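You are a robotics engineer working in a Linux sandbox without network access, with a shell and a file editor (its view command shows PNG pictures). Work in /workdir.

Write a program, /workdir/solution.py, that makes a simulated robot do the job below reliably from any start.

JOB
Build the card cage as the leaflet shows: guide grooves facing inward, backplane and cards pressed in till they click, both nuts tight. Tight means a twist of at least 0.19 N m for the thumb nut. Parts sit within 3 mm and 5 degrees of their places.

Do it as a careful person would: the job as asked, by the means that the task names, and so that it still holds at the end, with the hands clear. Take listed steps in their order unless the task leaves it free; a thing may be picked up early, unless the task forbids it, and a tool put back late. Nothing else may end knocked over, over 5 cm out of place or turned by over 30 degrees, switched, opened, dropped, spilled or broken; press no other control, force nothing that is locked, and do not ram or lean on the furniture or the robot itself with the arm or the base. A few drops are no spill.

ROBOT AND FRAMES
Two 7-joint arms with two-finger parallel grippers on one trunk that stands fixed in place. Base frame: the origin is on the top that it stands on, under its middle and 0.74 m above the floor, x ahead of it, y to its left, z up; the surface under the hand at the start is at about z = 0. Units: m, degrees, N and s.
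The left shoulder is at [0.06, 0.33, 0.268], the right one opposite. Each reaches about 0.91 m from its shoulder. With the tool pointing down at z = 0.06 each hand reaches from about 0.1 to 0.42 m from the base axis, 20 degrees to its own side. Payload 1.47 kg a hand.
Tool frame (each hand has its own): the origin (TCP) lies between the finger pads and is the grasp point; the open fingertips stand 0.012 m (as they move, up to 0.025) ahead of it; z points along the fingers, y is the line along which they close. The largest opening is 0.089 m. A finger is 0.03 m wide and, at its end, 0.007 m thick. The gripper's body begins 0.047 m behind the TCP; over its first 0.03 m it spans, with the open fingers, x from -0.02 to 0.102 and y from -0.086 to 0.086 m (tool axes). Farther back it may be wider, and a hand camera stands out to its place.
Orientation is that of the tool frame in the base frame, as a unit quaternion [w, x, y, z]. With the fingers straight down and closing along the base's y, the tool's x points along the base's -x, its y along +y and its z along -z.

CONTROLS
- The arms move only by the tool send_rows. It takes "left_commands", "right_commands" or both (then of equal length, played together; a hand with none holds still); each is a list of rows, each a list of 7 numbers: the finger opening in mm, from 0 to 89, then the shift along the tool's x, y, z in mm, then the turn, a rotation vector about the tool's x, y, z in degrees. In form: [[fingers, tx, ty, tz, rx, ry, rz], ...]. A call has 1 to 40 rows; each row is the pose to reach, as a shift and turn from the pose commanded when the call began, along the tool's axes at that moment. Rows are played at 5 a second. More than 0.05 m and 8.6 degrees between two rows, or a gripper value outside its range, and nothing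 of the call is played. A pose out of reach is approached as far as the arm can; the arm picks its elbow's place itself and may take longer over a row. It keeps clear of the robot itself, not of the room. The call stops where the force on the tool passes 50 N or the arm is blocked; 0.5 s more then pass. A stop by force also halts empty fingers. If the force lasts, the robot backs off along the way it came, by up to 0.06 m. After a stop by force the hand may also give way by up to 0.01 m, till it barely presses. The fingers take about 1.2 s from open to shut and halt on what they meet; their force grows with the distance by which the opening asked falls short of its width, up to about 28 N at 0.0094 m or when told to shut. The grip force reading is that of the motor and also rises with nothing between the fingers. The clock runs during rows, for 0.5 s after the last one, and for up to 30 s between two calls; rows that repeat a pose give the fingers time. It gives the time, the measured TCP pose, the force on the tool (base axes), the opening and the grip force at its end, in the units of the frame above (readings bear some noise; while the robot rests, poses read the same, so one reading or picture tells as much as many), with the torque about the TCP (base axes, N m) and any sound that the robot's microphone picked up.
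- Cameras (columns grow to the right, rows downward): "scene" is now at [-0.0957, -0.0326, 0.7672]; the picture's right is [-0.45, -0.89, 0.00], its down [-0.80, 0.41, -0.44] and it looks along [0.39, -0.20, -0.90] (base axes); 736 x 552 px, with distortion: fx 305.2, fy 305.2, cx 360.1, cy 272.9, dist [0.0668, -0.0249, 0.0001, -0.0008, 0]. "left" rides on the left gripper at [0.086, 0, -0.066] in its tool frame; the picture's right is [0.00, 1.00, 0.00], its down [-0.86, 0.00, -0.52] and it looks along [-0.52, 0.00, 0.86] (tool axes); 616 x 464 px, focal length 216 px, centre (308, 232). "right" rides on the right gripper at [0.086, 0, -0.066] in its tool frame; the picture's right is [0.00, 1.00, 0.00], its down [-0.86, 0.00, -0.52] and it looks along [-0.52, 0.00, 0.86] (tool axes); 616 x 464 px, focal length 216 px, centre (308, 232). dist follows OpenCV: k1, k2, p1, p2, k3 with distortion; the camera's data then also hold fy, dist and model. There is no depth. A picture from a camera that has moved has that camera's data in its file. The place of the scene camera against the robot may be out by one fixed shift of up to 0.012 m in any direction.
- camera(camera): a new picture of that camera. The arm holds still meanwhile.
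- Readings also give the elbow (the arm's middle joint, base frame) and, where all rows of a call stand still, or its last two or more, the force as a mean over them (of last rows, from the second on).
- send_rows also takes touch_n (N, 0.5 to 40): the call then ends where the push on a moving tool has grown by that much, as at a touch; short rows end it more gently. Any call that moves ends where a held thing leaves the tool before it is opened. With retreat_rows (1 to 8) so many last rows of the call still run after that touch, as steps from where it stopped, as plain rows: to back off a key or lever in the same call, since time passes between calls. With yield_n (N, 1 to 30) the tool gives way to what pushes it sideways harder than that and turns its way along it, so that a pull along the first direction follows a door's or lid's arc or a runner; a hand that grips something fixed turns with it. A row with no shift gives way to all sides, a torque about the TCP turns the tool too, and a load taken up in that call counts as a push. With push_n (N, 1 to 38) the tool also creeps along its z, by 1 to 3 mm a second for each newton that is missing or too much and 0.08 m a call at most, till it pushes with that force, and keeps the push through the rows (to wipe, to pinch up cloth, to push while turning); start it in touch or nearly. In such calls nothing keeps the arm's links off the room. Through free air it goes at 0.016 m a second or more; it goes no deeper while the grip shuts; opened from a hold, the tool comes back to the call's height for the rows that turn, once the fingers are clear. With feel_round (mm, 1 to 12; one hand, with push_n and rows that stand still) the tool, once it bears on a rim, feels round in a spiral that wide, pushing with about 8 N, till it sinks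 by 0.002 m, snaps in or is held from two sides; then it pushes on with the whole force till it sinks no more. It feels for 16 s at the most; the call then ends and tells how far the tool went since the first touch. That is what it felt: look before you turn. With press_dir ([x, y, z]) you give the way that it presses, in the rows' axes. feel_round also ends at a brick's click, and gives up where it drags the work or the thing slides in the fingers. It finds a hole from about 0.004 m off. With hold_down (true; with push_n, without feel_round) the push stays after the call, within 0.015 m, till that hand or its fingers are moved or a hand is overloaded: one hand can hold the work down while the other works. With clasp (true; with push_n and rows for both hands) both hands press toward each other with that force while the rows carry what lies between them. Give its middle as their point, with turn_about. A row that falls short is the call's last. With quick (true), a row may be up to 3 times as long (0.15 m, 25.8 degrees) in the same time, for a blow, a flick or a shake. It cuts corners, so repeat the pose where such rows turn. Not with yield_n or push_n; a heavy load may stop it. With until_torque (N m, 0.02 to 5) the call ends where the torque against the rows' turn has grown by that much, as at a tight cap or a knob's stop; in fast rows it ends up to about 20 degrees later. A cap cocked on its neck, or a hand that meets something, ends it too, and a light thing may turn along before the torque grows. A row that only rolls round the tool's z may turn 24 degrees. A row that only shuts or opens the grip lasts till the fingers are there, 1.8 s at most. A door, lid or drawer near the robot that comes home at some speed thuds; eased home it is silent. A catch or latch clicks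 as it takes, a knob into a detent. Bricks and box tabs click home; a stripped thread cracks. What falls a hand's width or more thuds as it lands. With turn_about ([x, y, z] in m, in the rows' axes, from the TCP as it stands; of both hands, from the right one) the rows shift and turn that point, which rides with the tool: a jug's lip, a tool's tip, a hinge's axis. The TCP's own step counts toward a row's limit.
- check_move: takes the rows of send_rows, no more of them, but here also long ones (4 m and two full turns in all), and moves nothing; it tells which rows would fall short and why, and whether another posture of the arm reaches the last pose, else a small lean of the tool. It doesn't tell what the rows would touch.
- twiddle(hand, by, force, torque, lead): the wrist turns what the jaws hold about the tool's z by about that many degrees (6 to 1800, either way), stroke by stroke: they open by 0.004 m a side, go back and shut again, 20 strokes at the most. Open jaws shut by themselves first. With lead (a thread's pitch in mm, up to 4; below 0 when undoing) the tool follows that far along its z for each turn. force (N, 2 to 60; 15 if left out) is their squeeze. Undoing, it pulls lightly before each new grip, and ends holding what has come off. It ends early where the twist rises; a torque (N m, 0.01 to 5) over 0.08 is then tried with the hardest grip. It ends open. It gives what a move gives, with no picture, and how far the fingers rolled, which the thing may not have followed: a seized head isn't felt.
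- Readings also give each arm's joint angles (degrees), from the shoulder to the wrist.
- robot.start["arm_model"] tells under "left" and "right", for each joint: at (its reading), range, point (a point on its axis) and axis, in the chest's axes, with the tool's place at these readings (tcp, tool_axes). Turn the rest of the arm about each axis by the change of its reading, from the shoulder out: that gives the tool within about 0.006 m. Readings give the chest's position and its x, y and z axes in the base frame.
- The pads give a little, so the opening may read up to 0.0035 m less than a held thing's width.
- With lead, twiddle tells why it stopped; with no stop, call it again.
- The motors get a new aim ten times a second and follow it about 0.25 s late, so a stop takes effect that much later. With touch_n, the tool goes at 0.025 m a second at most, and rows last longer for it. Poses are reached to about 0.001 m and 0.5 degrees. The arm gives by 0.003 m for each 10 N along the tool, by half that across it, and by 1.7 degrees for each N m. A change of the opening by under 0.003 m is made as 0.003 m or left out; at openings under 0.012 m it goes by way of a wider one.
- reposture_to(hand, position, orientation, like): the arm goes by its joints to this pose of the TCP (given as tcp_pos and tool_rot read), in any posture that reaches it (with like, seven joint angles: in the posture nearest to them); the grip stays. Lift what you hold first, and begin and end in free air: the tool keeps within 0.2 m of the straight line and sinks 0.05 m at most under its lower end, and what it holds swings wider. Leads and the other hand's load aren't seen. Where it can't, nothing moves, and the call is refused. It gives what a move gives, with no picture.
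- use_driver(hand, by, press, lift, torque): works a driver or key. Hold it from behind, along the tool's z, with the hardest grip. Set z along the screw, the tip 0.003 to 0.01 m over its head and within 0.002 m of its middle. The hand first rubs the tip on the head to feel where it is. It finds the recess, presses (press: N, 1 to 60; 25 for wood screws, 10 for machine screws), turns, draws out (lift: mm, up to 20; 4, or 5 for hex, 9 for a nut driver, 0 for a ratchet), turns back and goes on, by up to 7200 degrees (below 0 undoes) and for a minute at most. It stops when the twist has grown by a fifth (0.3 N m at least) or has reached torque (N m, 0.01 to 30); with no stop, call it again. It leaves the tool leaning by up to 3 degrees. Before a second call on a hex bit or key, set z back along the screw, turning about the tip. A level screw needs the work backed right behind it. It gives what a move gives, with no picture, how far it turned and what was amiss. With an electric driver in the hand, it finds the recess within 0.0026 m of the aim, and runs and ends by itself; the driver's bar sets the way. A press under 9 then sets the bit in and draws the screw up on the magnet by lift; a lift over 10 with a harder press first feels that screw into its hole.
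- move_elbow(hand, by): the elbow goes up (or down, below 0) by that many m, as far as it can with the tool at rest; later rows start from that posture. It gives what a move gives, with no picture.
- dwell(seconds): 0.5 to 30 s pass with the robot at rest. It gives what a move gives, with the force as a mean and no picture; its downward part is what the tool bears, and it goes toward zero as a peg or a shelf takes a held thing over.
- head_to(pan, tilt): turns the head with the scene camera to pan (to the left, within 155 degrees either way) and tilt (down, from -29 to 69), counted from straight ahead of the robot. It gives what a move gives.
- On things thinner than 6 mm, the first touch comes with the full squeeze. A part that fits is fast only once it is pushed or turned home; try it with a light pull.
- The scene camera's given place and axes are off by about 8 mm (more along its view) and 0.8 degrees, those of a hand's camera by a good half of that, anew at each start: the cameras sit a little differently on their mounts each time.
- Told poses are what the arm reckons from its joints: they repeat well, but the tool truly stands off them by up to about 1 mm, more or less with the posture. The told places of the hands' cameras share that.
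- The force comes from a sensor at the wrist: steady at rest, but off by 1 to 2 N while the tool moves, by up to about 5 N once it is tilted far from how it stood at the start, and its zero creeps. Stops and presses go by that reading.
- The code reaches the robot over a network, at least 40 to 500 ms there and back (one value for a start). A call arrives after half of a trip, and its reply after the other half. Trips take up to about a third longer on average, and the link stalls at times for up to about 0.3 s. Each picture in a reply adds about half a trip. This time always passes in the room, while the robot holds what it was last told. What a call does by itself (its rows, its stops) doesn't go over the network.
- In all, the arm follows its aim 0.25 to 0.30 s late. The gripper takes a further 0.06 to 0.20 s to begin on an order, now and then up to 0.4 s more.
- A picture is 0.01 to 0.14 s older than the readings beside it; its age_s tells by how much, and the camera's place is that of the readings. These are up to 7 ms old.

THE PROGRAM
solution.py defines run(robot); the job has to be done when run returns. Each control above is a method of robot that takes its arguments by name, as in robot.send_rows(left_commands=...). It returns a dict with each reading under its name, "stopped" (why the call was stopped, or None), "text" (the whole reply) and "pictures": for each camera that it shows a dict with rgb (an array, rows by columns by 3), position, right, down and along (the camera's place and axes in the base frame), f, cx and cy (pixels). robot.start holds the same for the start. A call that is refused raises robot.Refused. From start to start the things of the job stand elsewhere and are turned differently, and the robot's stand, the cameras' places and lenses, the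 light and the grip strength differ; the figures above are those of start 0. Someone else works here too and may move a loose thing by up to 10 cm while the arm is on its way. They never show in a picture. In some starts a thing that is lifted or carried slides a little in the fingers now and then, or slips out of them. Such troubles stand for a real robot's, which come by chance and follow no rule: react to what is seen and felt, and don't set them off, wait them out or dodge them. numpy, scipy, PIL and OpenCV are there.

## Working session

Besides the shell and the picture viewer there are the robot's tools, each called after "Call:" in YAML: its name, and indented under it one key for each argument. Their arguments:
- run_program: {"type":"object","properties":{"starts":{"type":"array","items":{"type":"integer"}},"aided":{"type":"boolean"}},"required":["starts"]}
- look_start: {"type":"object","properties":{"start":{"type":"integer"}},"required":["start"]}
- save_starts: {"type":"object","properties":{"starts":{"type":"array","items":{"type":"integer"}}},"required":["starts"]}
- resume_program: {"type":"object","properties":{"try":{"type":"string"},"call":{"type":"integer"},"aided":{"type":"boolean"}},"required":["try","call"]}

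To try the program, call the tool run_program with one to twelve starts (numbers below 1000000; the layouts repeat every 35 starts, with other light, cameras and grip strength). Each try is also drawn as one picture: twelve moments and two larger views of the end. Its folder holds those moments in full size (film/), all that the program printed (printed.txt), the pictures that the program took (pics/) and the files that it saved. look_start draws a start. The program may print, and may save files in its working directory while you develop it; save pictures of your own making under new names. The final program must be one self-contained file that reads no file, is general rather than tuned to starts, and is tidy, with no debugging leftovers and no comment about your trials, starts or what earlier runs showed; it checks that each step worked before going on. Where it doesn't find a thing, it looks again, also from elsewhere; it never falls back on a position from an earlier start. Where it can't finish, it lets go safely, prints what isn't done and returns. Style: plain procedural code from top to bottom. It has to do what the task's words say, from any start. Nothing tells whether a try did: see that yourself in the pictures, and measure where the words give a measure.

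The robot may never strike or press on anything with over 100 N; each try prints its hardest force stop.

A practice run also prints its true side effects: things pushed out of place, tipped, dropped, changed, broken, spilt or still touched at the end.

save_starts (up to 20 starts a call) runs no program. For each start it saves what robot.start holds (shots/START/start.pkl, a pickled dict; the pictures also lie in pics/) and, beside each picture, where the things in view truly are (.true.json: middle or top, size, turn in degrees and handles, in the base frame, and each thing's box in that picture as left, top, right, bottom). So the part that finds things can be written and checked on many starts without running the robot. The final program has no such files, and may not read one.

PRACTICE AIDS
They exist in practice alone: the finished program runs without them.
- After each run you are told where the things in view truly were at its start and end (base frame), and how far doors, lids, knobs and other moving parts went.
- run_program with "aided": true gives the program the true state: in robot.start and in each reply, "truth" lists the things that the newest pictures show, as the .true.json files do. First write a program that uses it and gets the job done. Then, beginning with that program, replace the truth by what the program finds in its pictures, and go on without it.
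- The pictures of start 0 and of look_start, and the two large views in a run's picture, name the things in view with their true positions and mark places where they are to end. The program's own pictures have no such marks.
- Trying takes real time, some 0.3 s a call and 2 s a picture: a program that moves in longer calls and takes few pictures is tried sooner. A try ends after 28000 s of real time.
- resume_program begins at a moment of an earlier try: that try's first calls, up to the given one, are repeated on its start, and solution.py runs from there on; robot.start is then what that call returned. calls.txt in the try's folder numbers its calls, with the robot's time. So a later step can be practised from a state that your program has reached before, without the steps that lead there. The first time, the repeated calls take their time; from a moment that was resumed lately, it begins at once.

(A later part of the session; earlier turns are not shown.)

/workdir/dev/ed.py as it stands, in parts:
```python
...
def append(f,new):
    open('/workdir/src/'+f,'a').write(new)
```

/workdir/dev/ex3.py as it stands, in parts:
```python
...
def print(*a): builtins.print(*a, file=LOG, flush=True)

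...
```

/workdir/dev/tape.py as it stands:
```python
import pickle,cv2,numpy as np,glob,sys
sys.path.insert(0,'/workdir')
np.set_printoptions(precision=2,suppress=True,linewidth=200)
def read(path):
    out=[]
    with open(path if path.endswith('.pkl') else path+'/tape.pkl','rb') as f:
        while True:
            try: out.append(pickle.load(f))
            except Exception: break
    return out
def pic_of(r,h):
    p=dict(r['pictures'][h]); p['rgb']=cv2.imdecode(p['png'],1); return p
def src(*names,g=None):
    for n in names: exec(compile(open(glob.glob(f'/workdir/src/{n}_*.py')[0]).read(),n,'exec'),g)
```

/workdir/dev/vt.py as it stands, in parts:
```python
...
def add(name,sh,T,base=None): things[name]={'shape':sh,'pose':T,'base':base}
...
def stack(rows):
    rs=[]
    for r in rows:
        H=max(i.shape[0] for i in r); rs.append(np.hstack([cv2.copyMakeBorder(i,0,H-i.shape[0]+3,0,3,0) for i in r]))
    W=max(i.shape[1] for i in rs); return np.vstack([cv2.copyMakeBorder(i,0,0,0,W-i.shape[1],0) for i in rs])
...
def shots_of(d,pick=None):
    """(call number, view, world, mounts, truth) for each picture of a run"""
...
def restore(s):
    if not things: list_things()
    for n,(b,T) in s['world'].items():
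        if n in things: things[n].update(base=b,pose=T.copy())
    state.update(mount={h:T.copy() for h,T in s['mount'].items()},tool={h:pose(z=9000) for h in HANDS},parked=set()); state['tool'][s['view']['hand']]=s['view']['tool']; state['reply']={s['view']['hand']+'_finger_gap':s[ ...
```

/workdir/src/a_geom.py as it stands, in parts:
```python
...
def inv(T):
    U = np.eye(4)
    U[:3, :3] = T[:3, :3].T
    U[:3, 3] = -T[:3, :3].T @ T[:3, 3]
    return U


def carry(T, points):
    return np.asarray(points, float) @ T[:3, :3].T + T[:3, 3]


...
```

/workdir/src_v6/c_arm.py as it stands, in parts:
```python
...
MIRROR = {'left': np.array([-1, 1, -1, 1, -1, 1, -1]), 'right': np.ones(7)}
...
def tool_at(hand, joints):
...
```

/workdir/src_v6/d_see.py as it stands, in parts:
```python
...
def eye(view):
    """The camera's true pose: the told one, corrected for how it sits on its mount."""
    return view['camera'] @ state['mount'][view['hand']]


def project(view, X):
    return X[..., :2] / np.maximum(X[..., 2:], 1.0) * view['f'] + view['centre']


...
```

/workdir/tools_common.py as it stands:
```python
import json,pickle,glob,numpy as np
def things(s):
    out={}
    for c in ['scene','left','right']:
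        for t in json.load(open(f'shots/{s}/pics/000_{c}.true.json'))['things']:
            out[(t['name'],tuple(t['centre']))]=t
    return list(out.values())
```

```bash
cd /workdir; for s in 33 1 4 23 31 2; do echo "--- $s"; grep -E "DROPPED|FOUND|TROUBLE|DRAG|groove|PLAN.*True" runs/031_start$s/log.txt | grep -v "for the experiment" | sed -E 's/ +/ /g' | cut -c1-135 | uniq; done
```

```text
--- 33
DROPPED guide 1 [347.88 384.77] [ 0.24 -38.2 0. ]
 groove [ -1.31 -125.22 -126.36 1.63]
FOUND guide 1 [356.83 340.89 5.7 73.18 62.91 62.91] TRUE-EST [-0.1 0.3 1.7] yaw -0.4 tilt 90
TROUBLE guide 1 no hand can get at the guide 1
DROPPED guide 3 [347.8 464.75] [ 0.36 -65.74 0. ]
 groove [ -1.79 370.52 409.34 0.5 ]
FOUND guide 3 [305.92 387. 5.9 -89.67 7.9 -7.94] TRUE-EST [ 1.2 -0. 0.9] yaw 0.1 tilt 90
DRAG guide 3 left [-20. 34.64 0. ]
 groove [ 0.73 412.11 372.75 -0.48]
FOUND guide 3 [306.07 387.58 6.04 -89.77 7.94 -8. ] TRUE-EST [1.1 0. 0.3] yaw 0.2 tilt 90
TROUBLE guide 3 no hand can bring the guide 3 to its seat
DROPPED guide 5 [399.93 504.58] [-0. -0. 0.]
 groove [ 5.97 -135.33 -135.14 -3.06]
FOUND guide 5 [375.91 476.98 9.75 3.73 125.78 125.38] TRUE-EST [-0.5 0.4 0.1] yaw 0.4 tilt 90
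PLAN guide 5 left 43 [ -0. 20.96 87.26 110.4 110.4 -29.58] (348.4, 24.9) (380.8, -60.1) True
 groove [-49.35 109.75]
FOUND guide 5 [248.74 -0.01 -0.42 0.2 0.15 131.28] TRUE-EST [-0.8 0.6 0.4] yaw 3.7 tilt 0
TROUBLE guide 6 the guide 6 is not where it was
DROPPED guide 8 [399.1 384.71] [ -9.32 -33.74 0. ]
 groove [ 61.85 -26.22 -27.85 56.23]
FOUND guide 8 [374.72 451.06 14.05 6.4 94.82 -10.17] TRUE-EST [-0.8 0.1 1.1] yaw -166.6 tilt 95
PLAN guide 8 left 71 [ -24.23 0. 77.79 -155.88 0. -90. ] (337.2, 21.0) (407.1, -62.2) True
 groove [-47.93 125.54]
FOUND guide 8 [249.11 -30.65 -0.42 0.05 0.08 -47.49] TRUE-EST [ 0.9 -1. 0.4] yaw 2.5 tilt 0
DROPPED bar [ 180.13 -199.25] [28.81 68.73 0. ]
FOUND bar [ 187.4 -147.56 -0.05 7.7 3.93 -124.52] TRUE-EST [ 1.2 -0.3 0.2] yaw 179.7 tilt 0
DROPPED first nut [196.09 -21.17] [22.44 33.26 0. ]
FOUND first nut [227.22 25.75 -0.88 -0.07 0.05 89.79] TRUE-EST [122.7 143.7 1.1] yaw 44.2 tilt 0
--- 1
DROPPED guide 1 [348.97 434.92] [ -6.85 -31.42 0. ]
 groove [149.72 -34.33]
FOUND guide 1 [336.8 380.78 0.26 -0.07 -0.02 77.46] TRUE-EST [ 0.2 -0.2 -0.3] yaw -1.5 tilt 0
DROPPED guide 3 [348.78 515.02] [ -3.32 -21.8 0. ]
 groove [ 3.11 497.58 448.29 -3.24]
FOUND guide 3 [ 294.78 419.97 6.58 -42.4 100.25 -100.12] TRUE-EST [ 0.5 0.6 -0. ] yaw -0.1 tilt 90
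PLAN guide 3 left 101 [ 0. -21.43 74. -69.28 69.28 69.28] (251.4, 21.0) (379.4, -65.1) True
 groove [ 3.61 499.14 456.57 1.03]
FOUND guide 3 [220.63 -15.23 6.28 -89.98 -0.11 0.13] TRUE-EST [-0.5 0.3 -0.8] yaw -0.2 tilt 90
PLAN guide 3 left 100 [ 0. -23.73 82.52 -100.84 100.84 41.77] (380.8, -65.0) (380.8, -60.1) True
TROUBLE guide 3 reposture_to was refused: it found no way there; nothing moved
 groove [ 1.15 498.92 452.11 1.1 ]
FOUND guide 3 [220.54 -15.14 6.53 -90.03 -0.04 0.14] TRUE-EST [-0.5 0.5 -0.9] yaw -0.2 tilt 90
PLAN guide 3 left 100 [ 0. -23.73 82.52 -100.84 100.84 41.77] (380.6, -65.1) (380.8, -60.1) True
TROUBLE guide 3 reposture_to was refused: it found no way there; nothing moved
 groove [ 2.14 494.65 454.3 -1.61]
FOUND guide 3 [220.45 -15.06 6.6 -90.04 -0.09 -0.01] TRUE-EST [-0.4 0.6 -0.9] yaw 0.0 tilt 90
PLAN guide 3 left 83 [ -0. -23.74 82.51 -100.84 100.84 41.77] (380.5, -65.1) (380.8, -60.1) True
TROUBLE guide 3 reposture_to was refused: it found no way there; nothing moved
DROPPED guide 5 [400.36 555.1 ] [-10.98 -36.58 0. ]
TROUBLE guide 5 the guide 5 is not found
TROUBLE guide 6 the fingers met something at the guide 6
TROUBLE guide 7 the fingers met something at the guide 7
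DROPPED guide 8 [400.66 435.09] [-29.01 -59. 0. ]
 groove [ -0.25 448.31 479.18 0.54]
FOUND guide 8 [366.34 350.47 6.38 -58.72 83.57 -83.65] TRUE-EST [0.4 0.4 0.4] yaw -0.2 tilt 90
TROUBLE guide 8 no hand can get at the guide 8
TROUBLE bar stopped in row 6 (left hand): the held thing left the tool; the commanded pose is now the measured one
TROUBLE bar the bar is not found
DROPPED first nut [178.56 78.42] [0. 0. 0.]
FOUND first nut [162.58 106.31 -3.83 0. 0.01 86.02] 
TROUBLE first nut no hand can get at the first nut
--- 4
TROUBLE backplane the backplane is not where it was
FOUND backplane [153.09 169.85 -0.83 -0.18 -0.09 -94.1 ] TRUE-EST [ 0.9 -0. 1.3] yaw 0.1 tilt 0
DROPPED guide 1 [348.39 334.61] [-0. -0. 0.]
 groove [ -1.57 -28.66 -25.68 0. ]
FOUND guide 1 [303.83 369.83 7.17 86.6 15.63 26.66] TRUE-EST [ 0.5 0.5 -0.2] yaw -33.4 tilt 93
TROUBLE guide 1 no hand can get at the guide 1
DROPPED guide 3 [348.44 414.36] [ -5. -36.82 0. ]
 groove [ -0.39 -13.57 -9.99 0. ]
FOUND guide 3 [302.51 369.21 7.21 89.54 11.9 11.8 ] TRUE-EST [-0.2 -0.1 0.7] yaw 1.0 tilt 90
TROUBLE guide 3 no hand can get at the guide 3
DROPPED guide 5 [400.48 454.22] [ -8.81 -29.75 0. ]
 groove [ 2.1 435.38 392.38 -3.29]
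FOUND guide 5 [ 308.76 444.65 5.68 -36.75 -105.04 104.94] TRUE-EST [-0.1 -0.4 -1. ] yaw 0.6 tilt 90
PLAN guide 5 left 115 [ 0. -21.43 14. -69.28 -69.28 -69.28] (273.9, 24.7) (354.2, -63.1) True
 groove [ 2.64 432.22 395.11 -2.66]
FOUND guide 5 [ 219.93 13.78 5.74 0.05 127.28 -127.23] TRUE-EST [-1.1 -0.3 -0.2] yaw -0.1 tilt 90
PLAN guide 5 left 96 [ -0. -24.59 78.99 -90.73 -90.73 -52.38] (354.4, -63.2) (366.7, -64.1) True
TROUBLE guide 5 reposture_to was refused: it found no way there; nothing moved
PLAN guide 5 left 108 [ 0. -24.47 79. -90.74 -90.75 -52.36] (355.1, -63.2) (366.7, -64.1) True
TROUBLE guide 5 reposture_to was refused: it found no way there; nothing moved
TROUBLE guide 6 the guide 6 is not where it was
DROPPED guide 8 [399.87 334.28] [-0. -0. 0.]
 groove [ 1.11 -105.93 -107.01 -2.69]
FOUND guide 8 [381.42 337.42 27.2 62.92 103.06 85.75] TRUE-EST [0.5 1. 0.5] yaw 179.5 tilt 103
PLAN guide 8 left 86 [ 0. 24.64 81.61 100.84 100.84 -41.77] (321.5, 1.3) (373.6, -74.5) True
 groove [168.7 -68.65]
FOUND guide 8 [157.48 -22.76 -0.77 0.09 -0.47 172.29] TRUE-EST [-0.5 -0.1 0.8] yaw 5.7 tilt 0
TROUBLE guide 8 the guide 8 does not rest as it was put down
 groove [117.84 -41.27]
FOUND guide 8 [ 157.75 -23.19 -0.63 0.06 0.12 -179.93] TRUE-EST [-0.3 -0.3 0.6] yaw -2.1 tilt 0
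DROPPED bar [ 95.52 -113.09] [5.4 6.78 0. ]
FOUND bar [ 115.24 -134.77 -0.12 0.15 -0.06 -160.24] TRUE-EST [0.3 0.1 0.1] yaw 0.2 tilt 0
DROPPED first nut [ 344.74 -257. ] [-0.65 8.97 0. ]
FOUND first nut [ 343.79 -240.03 -0.35 -0.02 -0.01 -1.15] TRUE-EST [-128.1 16.4 0.4] yaw -101.8 tilt 0
--- 23
TROUBLE backplane the backplane is not where it was
FOUND backplane [ 148.54 166.96 -0.38 0.17 -0.24 -158.59] TRUE-EST [0.8 0.7 0.9] yaw -0.4 tilt 0
DROPPED guide 1 [348.55 235.22] [ -0.65 -14.34 0. ]
 groove [ 19.11 -11.67 -13.37 12.93]
FOUND guide 1 [382.03 195.44 10.25 -72.39 67.26 72.35] TRUE-EST [-0.8 -0.2 -0.3] yaw -88.2 tilt 90
TROUBLE guide 1 no hand can get at the guide 1
DROPPED guide 3 [348.68 315.36] [-0. -0. 0.]
 groove [ 10.13 -103.96 -104.37 0.48]
FOUND guide 3 [365.92 258.71 8.96 89.93 -0.16 -0.1 ] TRUE-EST [0.2 1. 0.7] yaw 0.1 tilt 90
TROUBLE guide 3 no hand can get at the guide 3
DROPPED guide 5 [400.54 355.12] [ -7.7 -41.1 0. ]
 groove [ 3.86 382.21 393.92 0.02]
FOUND guide 5 [ 375.69 315.31 9.82 -8.34 -110.45 135.88] TRUE-EST [-0.9 -0.1 0.5] yaw -0.9 tilt 78
TROUBLE guide 5 no hand can get at the guide 5
DROPPED guide 8 [399.73 235.26] [-0. -0. 0.]
 groove [-2.47 37.83 43.78 1.03]
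FOUND guide 8 [423.83 193.51 6.86 43.38 82.25 -43.39] TRUE-EST [-0.2 -0.4 1.2] yaw -96.3 tilt 90
PLAN guide 8 left 70 [ -20.38 0. 14. -127.28 0. -127.28] (388.6, -20.6) (250.8, -74.1) True
 groove [ 94.15 -25.97 -26.79 92.59]
FOUND guide 8 [129.47 89.16 6.57 -35.32 84.81 35.22] TRUE-EST [-0.4 0.1 -0.6] yaw -96.0 tilt 90
PLAN guide 8 left 60 [-19.93 0. 87.22 -0. 150. -0. ] (250.7, -73.9) (354.7, -68.5) True
 groove [ 29.71 -71.23]
FOUND guide 8 [190.54 0.39 -0.36 -0.09 -0.09 89.9 ] TRUE-EST [-0.4 0.5 0.4] yaw 0.1 tilt 0
DROPPED bar [ 212.66 -194.06] [0. 0. 0.]
FOUND bar [ 224.73 -207.85 -0.61 -0.06 -0.16 -0.05] TRUE-EST [-0.7 -0.2 0.6] yaw 0.0 tilt 0
DROPPED first nut [ 135.47 -222.16] [0. 0. 0.]
TROUBLE first nut the first nut is not found
--- 31
DROPPED guide 1 [293.25 -80.76] [ 1.56 -19.46 0. ]
 groove [-17.12 82.29 72.13 -16.56]
FOUND guide 1 [ 305.6 -135.31 7.28 98.32 -44.73 98.43] TRUE-EST [-0.3 0.8 0.1] yaw 96.6 tilt 90
PLAN guide 1 right 57 [ 23.55 0. 78.98 -0. -120. 0. ] (313.4, 38.4) (452.8, 46.8) True
 groove [155.09 -26.55]
FOUND guide 1 [370.13 0.3 0.42 0.05 -0.09 91.36] TRUE-EST [-1.2 0.1 -0.4] yaw -1.4 tilt 0
DROPPED guide 3 [236.41 -24.53] [ 9.02 -42.03 0. ]
 groove [-21.61 76.37 69.38 -22.58]
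FOUND guide 3 [257.67 -91.62 6.99 90.1 -53.03 90.27] TRUE-EST [-0. 0.6 0.8] yaw 96.7 tilt 90
PLAN guide 3 right 60 [ 20.38 -0. 74. -0. -90. 0. ] (309.7, 50.3) (445.1, 51.0) True
 groove [-30.76 95.47 91.65 -27.36]
FOUND guide 3 [339.87 16.78 7.09 -69.22 -69.12 -69.47] TRUE-EST [-0.2 0. -0.8] yaw 96.1 tilt 90
PLAN guide 3 right 40 [ 22.68 -0. 82.5 166.3 0. -68.88] (445.6, 51.1) (456.1, 52.1) True
 groove [139.33 -33.79]
FOUND guide 3 [339.45 29.01 0.18 -0.05 -0.14 46.69] TRUE-EST [-0.2 0.2 -0.2] yaw -1.7 tilt 0
DROPPED guide 5 [244.69 40.56] [ 3.3 -19.91 0. ]
TROUBLE guide 5 the guide 5 is not found
DROPPED guide 8 [329.48 -44.8 ] [-0.23 -8.86 0. ]
 groove [ 3.29 -116.65 -117.12 -0.66]
FOUND guide 8 [ 288.32 -143.55 9.8 30.22 110.04 109.9 ] TRUE-EST [-0. 0.3 4.3] yaw 179.7 tilt 90
PLAN guide 8 left 51 [ 0. 20.96 87.26 110.4 110.4 -29.58] (525.7, -64.3) (410.4, -47.0) True
 groove [126.59 -68.68]
FOUND guide 8 [ 340.9 30.85 -0.38 0.13 0.1 -137.48] TRUE-EST [-0.3 -0.1 0.4] yaw -177.5 tilt 180
DROPPED bar [ 668.69 -609.5 ] [-0. 0. 0.]
FOUND bar [ 625.27 -585.61 0.15 0.1 -0.11 -133.43] TRUE-EST [ 1.1 -0.6 -0.1] yaw 179.4 tilt 0
DROPPED first nut [ 522.06 -484.48] [-13.61 4.83 0. ]
FOUND first nut [ 498.02 -477.32 0.39 -0. -0.03 -89.2 ] TRUE-EST [-0.3 -1. -0.4] yaw -121.8 tilt 0
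--- 2
PLAN backplane left 70 [ -20. -6. 28.49 -127.28 127.28 0. ] (455.5, -79.1) (366.7, -64.1) True
DROPPED guide 1 [ 349.09 -167.76] [ -6.73 -10.63 0. ]
 groove [-2.06 83.55 88.22 -1.95]
FOUND guide 1 [ 309.41 -180.44 6.63 124.38 6. -124.52] TRUE-EST [-0.3 0.3 0.6] yaw -96.5 tilt 90
PLAN guide 1 right 79 [ -20.38 0. 14. -127.28 0. -127.28] (290.8, 30.9) (413.8, 52.6) True
 groove [-15.22 60.98 69.53 -16.57]
FOUND guide 1 [ 311.38 -1.1 6.69 -100.8 41.6 100.89] TRUE-EST [-0.2 0.2 0.2] yaw -96.0 tilt 90
PLAN guide 1 right 112 [ -23.53 0. 79. -155.88 0. -90. ] (414.0, 52.6) (396.6, 56.3) True
 groove [201.79 -65.76]
FOUND guide 1 [279.87 -0.14 -0.08 0.03 -0.02 -89.65] TRUE-EST [-0.2 0.2 0.1] yaw -0.3 tilt 0
DROPPED guide 3 [352.15 -85.47] [ -8.1 -17.65 0. ]
 groove [ 95.51 -24.56 -25.05 88.14]
FOUND guide 3 [ 322.37 -172.37 6.9 113.6 25.06 -113.46] TRUE-EST [-0.2 0.3 -0.4] yaw -96.9 tilt 90
PLAN guide 3 left 90 [ -20.38 -0. 14. -127.28 -0. -127.28] (566.8, -62.4) (396.3, -56.1) True
 groove [ 94.17 -32.15 -29.74 85.81]
FOUND guide 3 [ 280.82 0.89 6.58 100.89 41.75 -101.11] TRUE-EST [-0.4 0.2 -0.4] yaw -96.7 tilt 90
PLAN guide 3 left 105 [ -23.54 0. 78.99 -155.88 0. -90. ] (396.3, -56.1) (396.6, -56.3) True
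 groove [143.45 -41.04]
FOUND guide 3 [279.66 -0.2 -0.57 -0.12 -0.22 92.5 ] TRUE-EST [0.3 0.5 0.6] yaw -1.5 tilt 0
DROPPED guide 5 [400.76 -45.2 ] [ -9.02 -16.33 0. ]
 groove [119.61 -35.78]
FOUND guide 5 [ 391.03 -65.39 4.02 0.25 0.31 -108.13] TRUE-EST [ 0.3 0.1 -0. ] yaw 2.1 tilt 0
DRAG guide 5 right [180. 0. 0.]
 groove [ -1.36 402.53 436.01 -0.93]
FOUND guide 5 [382.79 -67.32 12.96 -72.6 72.37 -66.97] TRUE-EST [-0.2 0.5 0.4] yaw -0.2 tilt 94
PLAN guide 5 right 63 [ 0. -24.11 82.14 -100.84 100.84 41.77] (416.2, 39.1) (396.6, 56.3) True
 groove [143.94 -38.79]
FOUND guide 5 [ 279.96 -1.1 -0.21 0.03 0.07 -179.91] TRUE-EST [-0.1 -0.1 0.2] yaw -0.1 tilt 0
DROPPED guide 8 [ 400.54 -165.34] [-17.29 -19.69 0. ]
 groove [ 2. 459.64 418.8 -2.43]
FOUND guide 8 [ 384.8 -161.68 24.01 -84.77 -35.11 34.25] TRUE-EST [0.1 0.1 0.2] yaw 0.2 tilt 90
PLAN guide 8 right 47 [ 0. -20.95 87.26 -110.4 110.4 29.58] (365.8, 27.4) (396.6, 56.3) True
 groove [141.31 -39.95]
FOUND guide 8 [279.32 -0.93 -0.12 0.06 -0.02 179.72] TRUE-EST [0.4 0.1 0.1] yaw 0.3 tilt 0
DROPPED bar [ 172.95 -668.98] [0. 0. 0.]
FOUND bar [ 142.25 -656.99 -0.35 0.06 0.14 84.5 ] TRUE-EST [-0. 0.3 0.4] yaw 179.5 tilt 0
DROPPED first nut [ 463.7 -669.46] [-23.76 29.73 0. ]
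FOUND first nut [ 445.91 -800.08 12.51 75.84 57.98 57.95] TRUE-EST [1. 0.5 0.1] yaw -1.8 tilt 90
TROUBLE first nut no hand can bring the first nut to its seat
```

```bash
cd /workdir && grep -A9 "DRAG guide 3" runs/031_start33/log.txt | cut -c1-250; echo; grep -m1 -B12 "TROUBLE guide 3 reposture" runs/031_start1/log.txt | cut -c1-200;  echo; grep -m1 -B12 "TROUBLE guide 5 reposture" runs/031_start4/log.txt | cut -c1-200; cat src/c_arm.py
```

```text
DRAG guide 3 left [-20.    34.64   0.  ]
  [164] 345s repo l  p=[313.3 430.4 174.4] F=[0.0, 0.1, 0.4] M=[-0.01, -0.01, 0.0] g=70.3  
  [165] 347s send l  p=[313.3 430.4 174.3] F=[0.0, 0.0, 0.6] M=[0.01, -0.01, 0.0] g=0.0  
  [166] 348s send l  p=[313.  430.6  44.3] F=[-0.2, 0.0, 0.3] M=[0.01, -0.05, 0.0] g=0.0  
  [167] 350s send l {'touch_n': 3} p=[313.1 430.9  35.8] F=[-0.3, 0.0, 0.5] M=[0.0, -0.05, -0.01] g=0.0 STOP stopped in row 1 (left hand): the force on the tool changed by as much as was asked; the c 
  [168] 358s send l {'push_n': 8} p=[294.1 464.6  24.1] F=[-0.1, -3.2, 6.1] M=[-0.11, -0.02, 0.0] g=0.0  
  [169] 360s send l  p=[293.  465.  172.9] F=[0.3, 0.5, 1.1] M=[-0.07, 0.04, 0.0] g=0.0  
  [170] 362s send l  p=[293.3 465.1 172.8] F=[-0.2, 0.2, 0.8] M=[-0.01, -0.03, -0.02] g=38.9  
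  [171] 367s repo l  p=[291.7 423.8 329.9] F=[-0.5, 0.3, 0.5] M=[-0.04, -0.07, 0.0] g=38.9  
  [172] camera left 

   way round 2 0
  [229] 416s repo l  p=[233.  -77.4 417.5] F=[0.0, -0.3, 0.1] M=[0.03, -0.02, 0.0] g=70.4  
  [229] reposture_to REFUSED it found no way there; nothing moved
  [230] 417s send l  p=[232.8 -77.1 436.3] F=[-0.1, -0.2, 0.2] M=[0.03, -0.03, 0.01] g=70.4  
  [231] 418s move l {'by': 0.2} p=[232.8 -77.  436.7] F=[-0.2, -0.4, 0.2] M=[0.05, -0.04, 0.0] g=70.4  left hand out of reach, approached as far as the arm can: row 1
  [231] reposture_to REFUSED it found no way there; nothing moved
   way round 2 0
  [232] 422s repo l  p=[316.4  98.5 401.2] F=[0.3, -0.3, 0.2] M=[0.03, 0.04, 0.01] g=70.4  
  [232] reposture_to REFUSED it found no way there; nothing moved
  [233] 424s send l  p=[316.3  98.2 421.2] F=[0.0, -0.1, 0.5] M=[0.01, -0.01, 0.0] g=70.4  
  [234] 425s move l {'by': 0.2} p=[316.3  98.2 421. ] F=[0.0, -0.1, 0.2] M=[-0.01, 0.0, 0.0] g=70.4  left hand out of reach, approached as far as the arm can: row 1
  [234] reposture_to REFUSED it found no way there; nothing moved
TROUBLE guide 3 reposture_to was refused: it found no way there; nothing moved

   way round 2 0
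  [329] 700s repo l  p=[247.7 -29.2 285.5] F=[-0.3, -0.3, -1.0] M=[0.06, -0.04, 0.0] g=14.1  
  [329] reposture_to REFUSED it found no way there; nothing moved
  [330] 701s send l  p=[247.9 -28.9 306.1] F=[-0.3, -0.5, -0.9] M=[0.08, -0.05, 0.0] g=14.1  
  [331] 703s move l {'by': 0.2} p=[247.8 -28.7 305.6] F=[-0.3, -0.4, -0.8] M=[0.08, -0.04, 0.0] g=14.1  left hand out of reach, approached as far as the arm can: row 1
  [331] reposture_to REFUSED it found no way there; nothing moved
   way round 2 0
  [332] 706s repo l  p=[247.5 173.6 326. ] F=[-0.3, -0.2, -0.9] M=[0.05, -0.06, 0.01] g=14.1  
  [332] reposture_to REFUSED it found no way there; nothing moved
  [333] 708s send l  p=[247.3 174.3 346. ] F=[-0.3, -0.2, -0.9] M=[0.06, -0.05, 0.0] g=14.1  
  [334] 709s move l {'by': 0.2} p=[247.5 174.2 345.9] F=[-0.5, -0.1, -1.0] M=[0.03, -0.07, -0.01] g=14.1  left hand out of reach, approached as far as the arm can: row 1
  [334] reposture_to REFUSED it found no way there; nothing moved
TROUBLE guide 5 reposture_to was refused: it found no way there; nothing moved


# ---------------------------------------------------------------- the arms

SHOULDER = {'left': np.array([60.0, 330.0, 268.0]), 'right': np.array([60.0, -330.0, 268.0])}
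MIRROR = {'left': np.array([-1, 1, -1, 1, -1, 1, -1]), 'right': np.ones(7)}
UPPER_ARM, FOREARM, WRIST = np.array([52.5, 0, 293]), np.array([-77.5, 0, 342.5]), np.array([-76, 0, 246.8])
JOINT_RANGE = np.array([[-150, -108, -100, 34, -85, -60, -166], [150, 115, 100, 179.8, 85, 150, 166]])


def turns(axis, angles):
    """Rotation matrices about the y (1) or z (2) axis; the angles are in radians."""
    R = np.zeros(np.shape(angles) + (3, 3))
    u, v = (axis + 1) % 3, (axis + 2) % 3
    R[..., axis, axis] = 1
    R[..., u, u] = R[..., v, v] = np.cos(angles)
    R[..., v, u] = np.sin(angles)
    R[..., u, v] = -np.sin(angles)
    return R


def tool_at(hand, joints):
    q = np.radians(joints * MIRROR[hand])
    upper = turns(2, q[0]) @ turns(1, q[1]) @ turns(2, q[2])
    fore = upper @ turns(1, q[3])
    wrist = fore @ turns(2, q[4]) @ turns(1, q[5])
    T = np.eye(4)
    T[:3, :3] = wrist @ turns(2, q[6] + np.pi)
    T[:3, 3] = SHOULDER[hand] + upper @ UPPER_ARM + fore @ FOREARM + wrist @ WRIST
    return T


def postures(hand, T, rolls):
    """The joint angles that give the pose for each angle of the last joint, and how awkward each is."""
    wrist = T[:3, :3] @ turns(2, -np.radians(rolls) - np.pi)
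    span = T[:3, 3] - wrist @ WRIST - SHOULDER[hand]
    a, b = np.linalg.norm(UPPER_ARM), np.linalg.norm(FOREARM)
    with np.errstate(invalid='ignore', divide='ignore'):
        q4 = np.arccos(((span ** 2).sum(1) - a * a - b * b) / (2 * a * b))
        q4 += np.arcsin(UPPER_ARM[0] / a) - np.arcsin(FOREARM[0] / b)
        bent = turns(1, -q4) @ UPPER_ARM + FOREARM
        seen = np.einsum('nij,ni->nj', wrist, span)
        q5 = np.arcsin(-seen[:, 1] / bent[:, 0])
    q6 = np.arctan2(bent[:, 0] * np.cos(q5), bent[:, 2]) - np.arctan2(seen[:, 0], seen[:, 2])
    upper = wrist @ turns(1, -q6) @ turns(2, -q5) @ turns(1, -q4)
    side = np.where(upper[:, 2, 0] > 0, -1, 1)
    q1 = np.arctan2(side * upper[:, 1, 2], side * upper[:, 0, 2])
    q2 = side * np.arccos(np.clip(upper[:, 2, 2], -1, 1))
    q3 = np.arctan2(side * upper[:, 2, 1], -side * upper[:, 2, 0])
    q = np.c_[wrap(np.degrees(np.c_[q1, q2, q3, q4, q5, q6])), rolls]
    fine = ((q >= JOINT_RANGE[0]) & (q <= JOINT_RANGE[1])).all(1)
    return q * MIRROR[hand], np.where(fine, abs(q[:, 2]) + 0.5 * abs(q[:, 4]), np.inf)


def posture(hand, T):
    """The elbow-up posture that holds the tool at the pose, or None."""
    rolls = np.arange(JOINT_RANGE[0, 6], JOINT_RANGE[1, 6] + 1, 2.0)
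    q, awkward = postures(hand, T, rolls)
    if np.isfinite(awkward.min()):
        q, awkward = postures(hand, T, rolls[awkward.argmin()] + np.linspace(-2, 2, 81))
    return q[awkward.argmin()] if awkward.min() < 100 else None


def bearing(hand, T):
    """Distance and direction of a pose from the arm's own column."""
    x, y = T[:2, 3] - SHOULDER[hand][:2]
    return np.hypot(x, y), np.degrees(np.arctan2(y, x))


def upright(hand, distance, direction, height, roll=0.0):
    """Tool down at that distance and direction from the column; with no roll the camera looks at the column."""
    x, y = SHOULDER[hand][:2] + distance * np.array([np.cos(np.radians(direction)), np.sin(np.radians(direction))])
    return downward(x, y, height, direction + 180 + roll)


def fingertip(gap):
    """How far the fingertips stand ahead of the tool's origin."""
    return np.sqrt(55.0 ** 2 - (gap / 2 - 8.95) ** 2) - 30.04
```

```bash
cd /workdir && cat > /tmp/a.py <<'E'
import sys; sys.path.insert(0,'/workdir/dev')
from vt import *
np.set_printoptions(precision=0,suppress=True,linewidth=200)
ok=[];seen=set()
for d in sorted(glob.glob('/workdir/runs/02[6-9]_*')+glob.glob('/workdir/runs/03[01]_*')):
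    if not os.path.exists(d+'/tape.pkl'): continue
    try:
      for n,a,r in read(d):
        if n!='reposture_to': continue
        q=np.array(a['like'])*MIRROR[a['hand']]; T=tool_at(a['hand'],np.array(a['like']))
        row=np.r_[q,T[:3,3],np.degrees(np.arccos(-T[2,2])),carry(T,(0,0,-247))]
        if isinstance(r,str):
            key=(d,tuple((q/5).round()))
            if key not in seen: seen.add(key); print(d[-11:],a['hand'][0],row,r[:40])
        else: ok.append(np.r_[row,abs(np.array(r[a['hand']+'_joint angles'])-a['like']).max()])
    except Exception as e: print(d,e)
ok=np.array(ok); print(len(ok)); print(ok.min(0)); print(ok.max(0)); 
L=ok[ok[:,10]>35]; _,i=np.unique((L[:,:7]/12).round(),axis=0,return_index=True); print(len(L)); L=L[i]; print(L[np.argsort(-abs(L[:,4]))][:25]); print(L[np.argsort(L[:,5])][:8])
E
python3 /tmp/a.py
```

```text
/027_start7 l [ -83.    0.   -0.  114.    0.   65.    0.  120. -140.  242.    0.  120. -140.  489.] it found no way there; nothing moved
028_start33 r [102.  13.   0. 124. -61.  76. 136. 161. 120. 174.  60. -53. 119. 298.] it found no way there; nothing moved
/031_start1 l [-46. -53.   0. 178. -60.  34.  89. 220.  67. 178.  45. 220. 242. 353.] it found no way there; nothing moved
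/031_start2 r [ 65.  11.   0. 101. -12.  95. -23. 280.  21. 238.  30. 280. 144. 452.] it found no way there; nothing moved
/031_start2 r [ 45. -24.   0. 115.   0.  90.   6. 305. -83. 385.   0. 305. -83. 632.] it found no way there; nothing moved
031_start33 l [-38. -52. -37. 176.   0.  -6. -33. 233. -13. 268.  60.  82. 138. 391.] it found no way there; nothing moved
031_start33 l [-98. -15.  -0. 168. -71. -47.  30. 233. -13. 228.  60.  82. 138. 351.] it found no way there; nothing moved
/031_start4 l [-110.  -20.    0.  172.  -84.  -52.   33.  203.   17.  229.   60.   51.  169.  352.] it found no way there; nothing moved
4460
[-144.  -78.  -88.   41.  -71.  -47. -166. -318. -827.  168.   nan -318. -827.  298.    0.]
[150.  57.  78. 174.  66. 127. 166. 809. 697. 420.  nan 751. 778. 667. 101.]
38
[[ -98.  -15.   -0.  168.  -71.  -47.   30.  233.  -13.  228.   60.   82.  138.  351.    4.]
 [ -34.    9.    1.  129.  -71.   67.  134.  333.  -69.  175.   60.  442.  116.  299.    2.]
 [  45.   20.   -0.  102.   66.   67. -114.  349.  205.  253.   58.  469.   33.  383.    4.]
 [  44.   15.    0.   95.   62.   72. -104.  349.  205.  343.   58.  469.   33.  473.    3.]
 [ -29.  -14.    0.  141.  -60.   46.  -77.  400.   24.  233.   45.  400.  198.  408.    2.]
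 [  71.    2.    1.  137.  -50.   84.  145.  324.  -99.  176.   60.  173.   52.  299.    4.]
 [ 131.  -44.   -0.  169.  -46.   74.  124.   54.  574.  178.   45. -100.  492.  353.    5.]
 [  -6.  -20.   -0.  159.  -42.   89.  149.  191.  151.  175.   60.  342.  303.  299.    1.]
 [ -73.  -51.    0.  174.  -41.   18. -128.  160.   -5.  232.   45.  160.  169.  407.    2.]
 [  42.   35.   -0.   89.  -38.  104.  144.  489.  506.  175.   60.  506.  719.  299.    2.]
 [ -41.    6.    0.  121.  -35.  103.  148.  184.   30.  229.   60.  398.   30.  353.    0.]
 [ -84.    4.   -0.  117.   33.   91.   42.  233.  -16.  232.   45.  110. -140.  407.   11.]
 [ -69.  -56.    0.  170.  -33.   27. -135.  160.   -5.  272.   45.  160.  169.  447.    3.]
 [  48.    5.    0.  124.  -33.   84.  144.  384.  498.  178.   45.  361.  671.  353.    1.]
 [ 121.    9.    0.  126.  -33.   97.  154.   36.  635.  174.   60. -164.  711.  298.    3.]
 [ 111.   -5.   -0.  136.  -32.   84.  146.   76.  636.  178.   45.  -86.  699.  353.   11.]
 [  46.   29.    0.   91.  -30.   95.  143.  468.  578.  178.   45.  466.  753.  353.    1.]
 [ 111.   -7.    0.  138.  -30.   85.  148.   76.  618.  178.   45.  -83.  691.  353.   10.]
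 [  63.   47.    0.   60.  -29.  127.  148.  370.   24.  229.   60.  370.  237.  353.    2.]
 [  54.   29.   -0.   97.  -29.  107.  153.  381.  564.  175.   60.  394.  778.  298.    1.]
 [ -37.   16.   -0.  101.  -26.  101.  -34.  303.    0.  233.   45.  478.    0.  407.    2.]
 [  28.   32.   -0.   90.   24.  108. -155.  364.  -45.  176.   55.  567.  -46.  318.    3.]
 [  28.   32.    0.   90.   24.  108. -155.  364.  -45.  176.   55.  566.  -44.  318.    3.]
 [  70.   37.   -0.   75.  -21.  125.  158.  280.   23.  229.   60.  280.  237.  352.    0.]
 [ -70.   37.    0.   75.   21.  125. -158.  280.  -24.  229.   60.  280. -238.  353.    2.]]
[[ -98.  -15.   -0.  168.  -71.  -47.   30.  233.  -13.  228.   60.   82.  138.  351.    4.]
 [ -45.  -45.  -18.  173.    0.    7.  162.  264.   16.  233.   45.  140.  140.  408.    4.]
 [ -73.  -51.    0.  174.  -41.   18. -128.  160.   -5.  232.   45.  160.  169.  407.    2.]
 [ -69.  -56.    0.  170.  -33.   27. -135.  160.   -5.  272.   45.  160.  169.  447.    3.]
 [ -29.  -14.    0.  141.  -60.   46.  -77.  400.   24.  233.   45.  400.  198.  408.    2.]
 [  45.   20.   -0.  102.   66.   67. -114.  349.  205.  253.   58.  469.   33.  383.    4.]
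 [ -34.    9.    1.  129.  -71.   67.  134.  333.  -69.  175.   60.  442.  116.  299.    2.]
 [  44.   15.    0.   95.   62.   72. -104.  349.  205.  343.   58.  469.   33.  473.    3.]]/tmp/a.py:11: RuntimeWarning: invalid value encountered in arccos
  row=np.r_[q,T[:3,3],np.degrees(np.arccos(-T[2,2])),carry(T,(0,0,-247))]
```

```bash
cd /workdir && grep -n -E "DROPPED (guide 5|first nut)|TROUBLE bar|LOST bar|rest (bar|first nut)" runs/031_start1/log.txt | cut -c1-150 | head -30; grep -A14 "DROPPED guide 5" runs/031_start1/log.txt | grep camera | head -2;  grep -A30 "LOST bar" runs/031_start1/log.txt | grep camera | head -6; grep -B22 "FOUND first nut" runs/031_start1/log.txt | grep camera; grep -A40 "DROPPED first nut" runs/031_start23/log.txt | grep -E "camera|rest"
```

```text
548:DROPPED guide 5 [400.36 555.1 ] [-10.98 -36.58   0.  ]
909:TROUBLE bar stopped in row 6 (left hand): the held thing left the tool; the commanded pose is now the measured one
911:LOST bar [ 289.7  -245.92  150.65   -0.18    0.18   88.85]
936:   rest bar [0.46 0.4 ] [ 289.7  -261.92   90.  ]
937:   rest bar [0.46 0.33] [ 289.7  -261.92  -90.  ]
954:   rest bar [0.54 0.45] [ 291.07 -259.43   90.46]
961:   rest bar [0.45 0.54] [ 289.7  -261.92   90.  ]
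962:   rest bar [0.46 0.54] [ 289.7  -261.92  -90.  ]
979:   rest bar [0.51 0.45] [ 290.92 -265.75   89.73]
986:   rest bar [0.45 0.6 ] [ 289.49 -259.99   90.  ]
987:   rest bar [0.45 0.55] [ 289.49 -259.99  -90.  ]
1004:   rest bar [0.52 0.37] [ 290.91 -266.65   89.38]
1034:   rest bar [0.6  0.52] [ 290.61 -259.91  -90.  ]
1035:   rest bar [0.6  0.51] [ 290.61 -259.91   90.  ]
1057:   rest bar [0.54 0.44] [ 290.76 -264.    -89.67]
1064:   rest bar [0.52 0.56] [ 292. -262.   90.]
1065:   rest bar [0.52 0.55] [ 292. -262.  -90.]
1082:   rest bar [0.53 0.44] [ 290.58 -257.25   90.1 ]
1089:   rest bar [0.5  0.43] [ 290.61 -260.09   90.  ]
1090:   rest bar [0.5  0.43] [ 290.61 -260.09  -90.  ]
1107:   rest bar [0.53 0.47] [ 291.03 -259.73   90.38]
1108:TROUBLE bar the bar is not found
1129:DROPPED first nut [178.56  78.42] [0. 0. 0.]
1152:   rest first nut [0.99 0.9 ] [167.62 107.19  85.  ]
1153:   rest first nut [0.99 0.9 ] [167.62 107.19  10.  ]
1154:   rest first nut [0.99 0.9 ] [167.62 107.19 -85.  ]
1155:   rest first nut [0.99 0.9 ] [ 167.62  107.19 -170.  ]
1156:   rest first nut [0.99 0.9 ] [ 163.62  107.19 -125.  ]
1157:   rest first nut [0.46 0.34 0.59 0.32 0.58 0.54] [167.62 107.19  35.  ]
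1158:   rest first nut [0.54 0.52 0.48 0.5  0.54 0.55] [ 167.62  107.19 -165.  ]
  [335] camera left 
  [337] camera left 
  [569] camera left 
  [571] camera left 
  [573] camera left 
  [580] camera right 
  [582] camera right 
  [584] camera right 
  [771] camera left 
  [775] camera left 
  [779] camera left 
  [783] camera left 
  [541] camera right 
  [543] camera right 
  [545] camera right 
  [547] camera right 
  [549] camera right 
  [551] camera right 
  [553] camera right 
  [555] camera right 
  [557] camera right 
  [559] camera right 
  [561] camera right 
  [563] camera right 
```

```bash
cd /workdir && cat > /tmp/a.py <<'E'
import sys; sys.path.insert(0,'/workdir/dev')
from vt import *
def cropat(d,ks,P,r,s=2):
    out=[]
    for S in shots_of(d,lambda k,_:k in ks):
        restore(S); v=S['view']; u=project(v,carry(inv(eye(v)),np.array([P],float)))[0].astype(int)
        im=cv2.copyMakeBorder(v['rgb'][:,:,::-1],r,r,r,r,0); u=np.clip(u,0,(615,463)); out.append(cv2.resize(im[u[1]:u[1]+2*r,u[0]:u[0]+2*r],None,fx=s,fy=s,interpolation=cv2.INTER_CUBIC))
        tr=S['truth']; tr=tr['things'] if isinstance(tr,dict) else tr or []
    print([(t['name'],t['centre'],t['yaw'],t['tilt']) for t in tr if np.linalg.norm(np.array(t['centre'][:2])*1000-P[:2])<75])
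    return out
L=open('/workdir/runs/031_start1/log.txt').read().split('\n')
k5=[int(l.split('[')[1].split(']')[0])-1 for l in L[548:590] if 'camera' in l]; k5=[k+1 for k in k5][:3]
a=cropat('/workdir/runs/031_start1',k5,(390,510,50),70)
b=cropat('/workdir/runs/031_start1',(580,582,584),(290,-260,5),70)
c=cropat('/workdir/runs/031_start1',(771,775,779),(165,106,5),70)
e=cropat('/workdir/runs/031_start23',(547,549,551),(135,-222,5),140,1)
cv2.imwrite('/tmp/v.png',stack([a+e[:1],b+e[1:2],c+e[2:]]))
E
python3 /tmp/a.py; sed -n 1176,1186p runs/031_start1/log.txt | cut -c1-150
```

```text
[('card guide', [0.384, 0.497, 0.048], -103.0, 1), ('card guide', [0.401, 0.515, 0.048], -90.0, 0), ('card guide', [0.401, 0.475, 0.048], -90.0, 0)]
[('hold-down bar', [0.29, -0.262, 0.008], -180.0, 90)]
[]
[]
  [783] camera left 
  [784] 1460s send l  p=[132.6 108.6 168.3] F=[-0.4, -0.1, 0.8] M=[0.02, -0.06, 0.0] g=70.4  
   rest first nut [0.76 0.66] [162.86 106.15  85.95]
FOUND first nut [162.58 106.31  -3.83   0.     0.01  86.02] 
TROUBLE first nut no hand can get at the first nut
  [785] 1475s send l  p=[132.7 108.5 168. ] F=[-0.4, 0.2, 0.8] M=[-0.02, -0.05, 0.0] g=78.3  
  [786] 1476s send l  p=[133.  108.5 268.9] F=[-0.2, 0.2, 0.6] M=[-0.04, -0.02, 0.0] g=78.3  
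  [787] 1478s send l  p=[133.  108.4 268.7] F=[-0.2, 0.3, 0.7] M=[-0.05, -0.03, 0.0] g=86.5  
  [788] 1479s send l  p=[132.9 108.5 330.2] F=[0.0, 0.8, 0.5] M=[-0.11, -0.01, -0.01] g=86.5  
cpu 84.230683134
```

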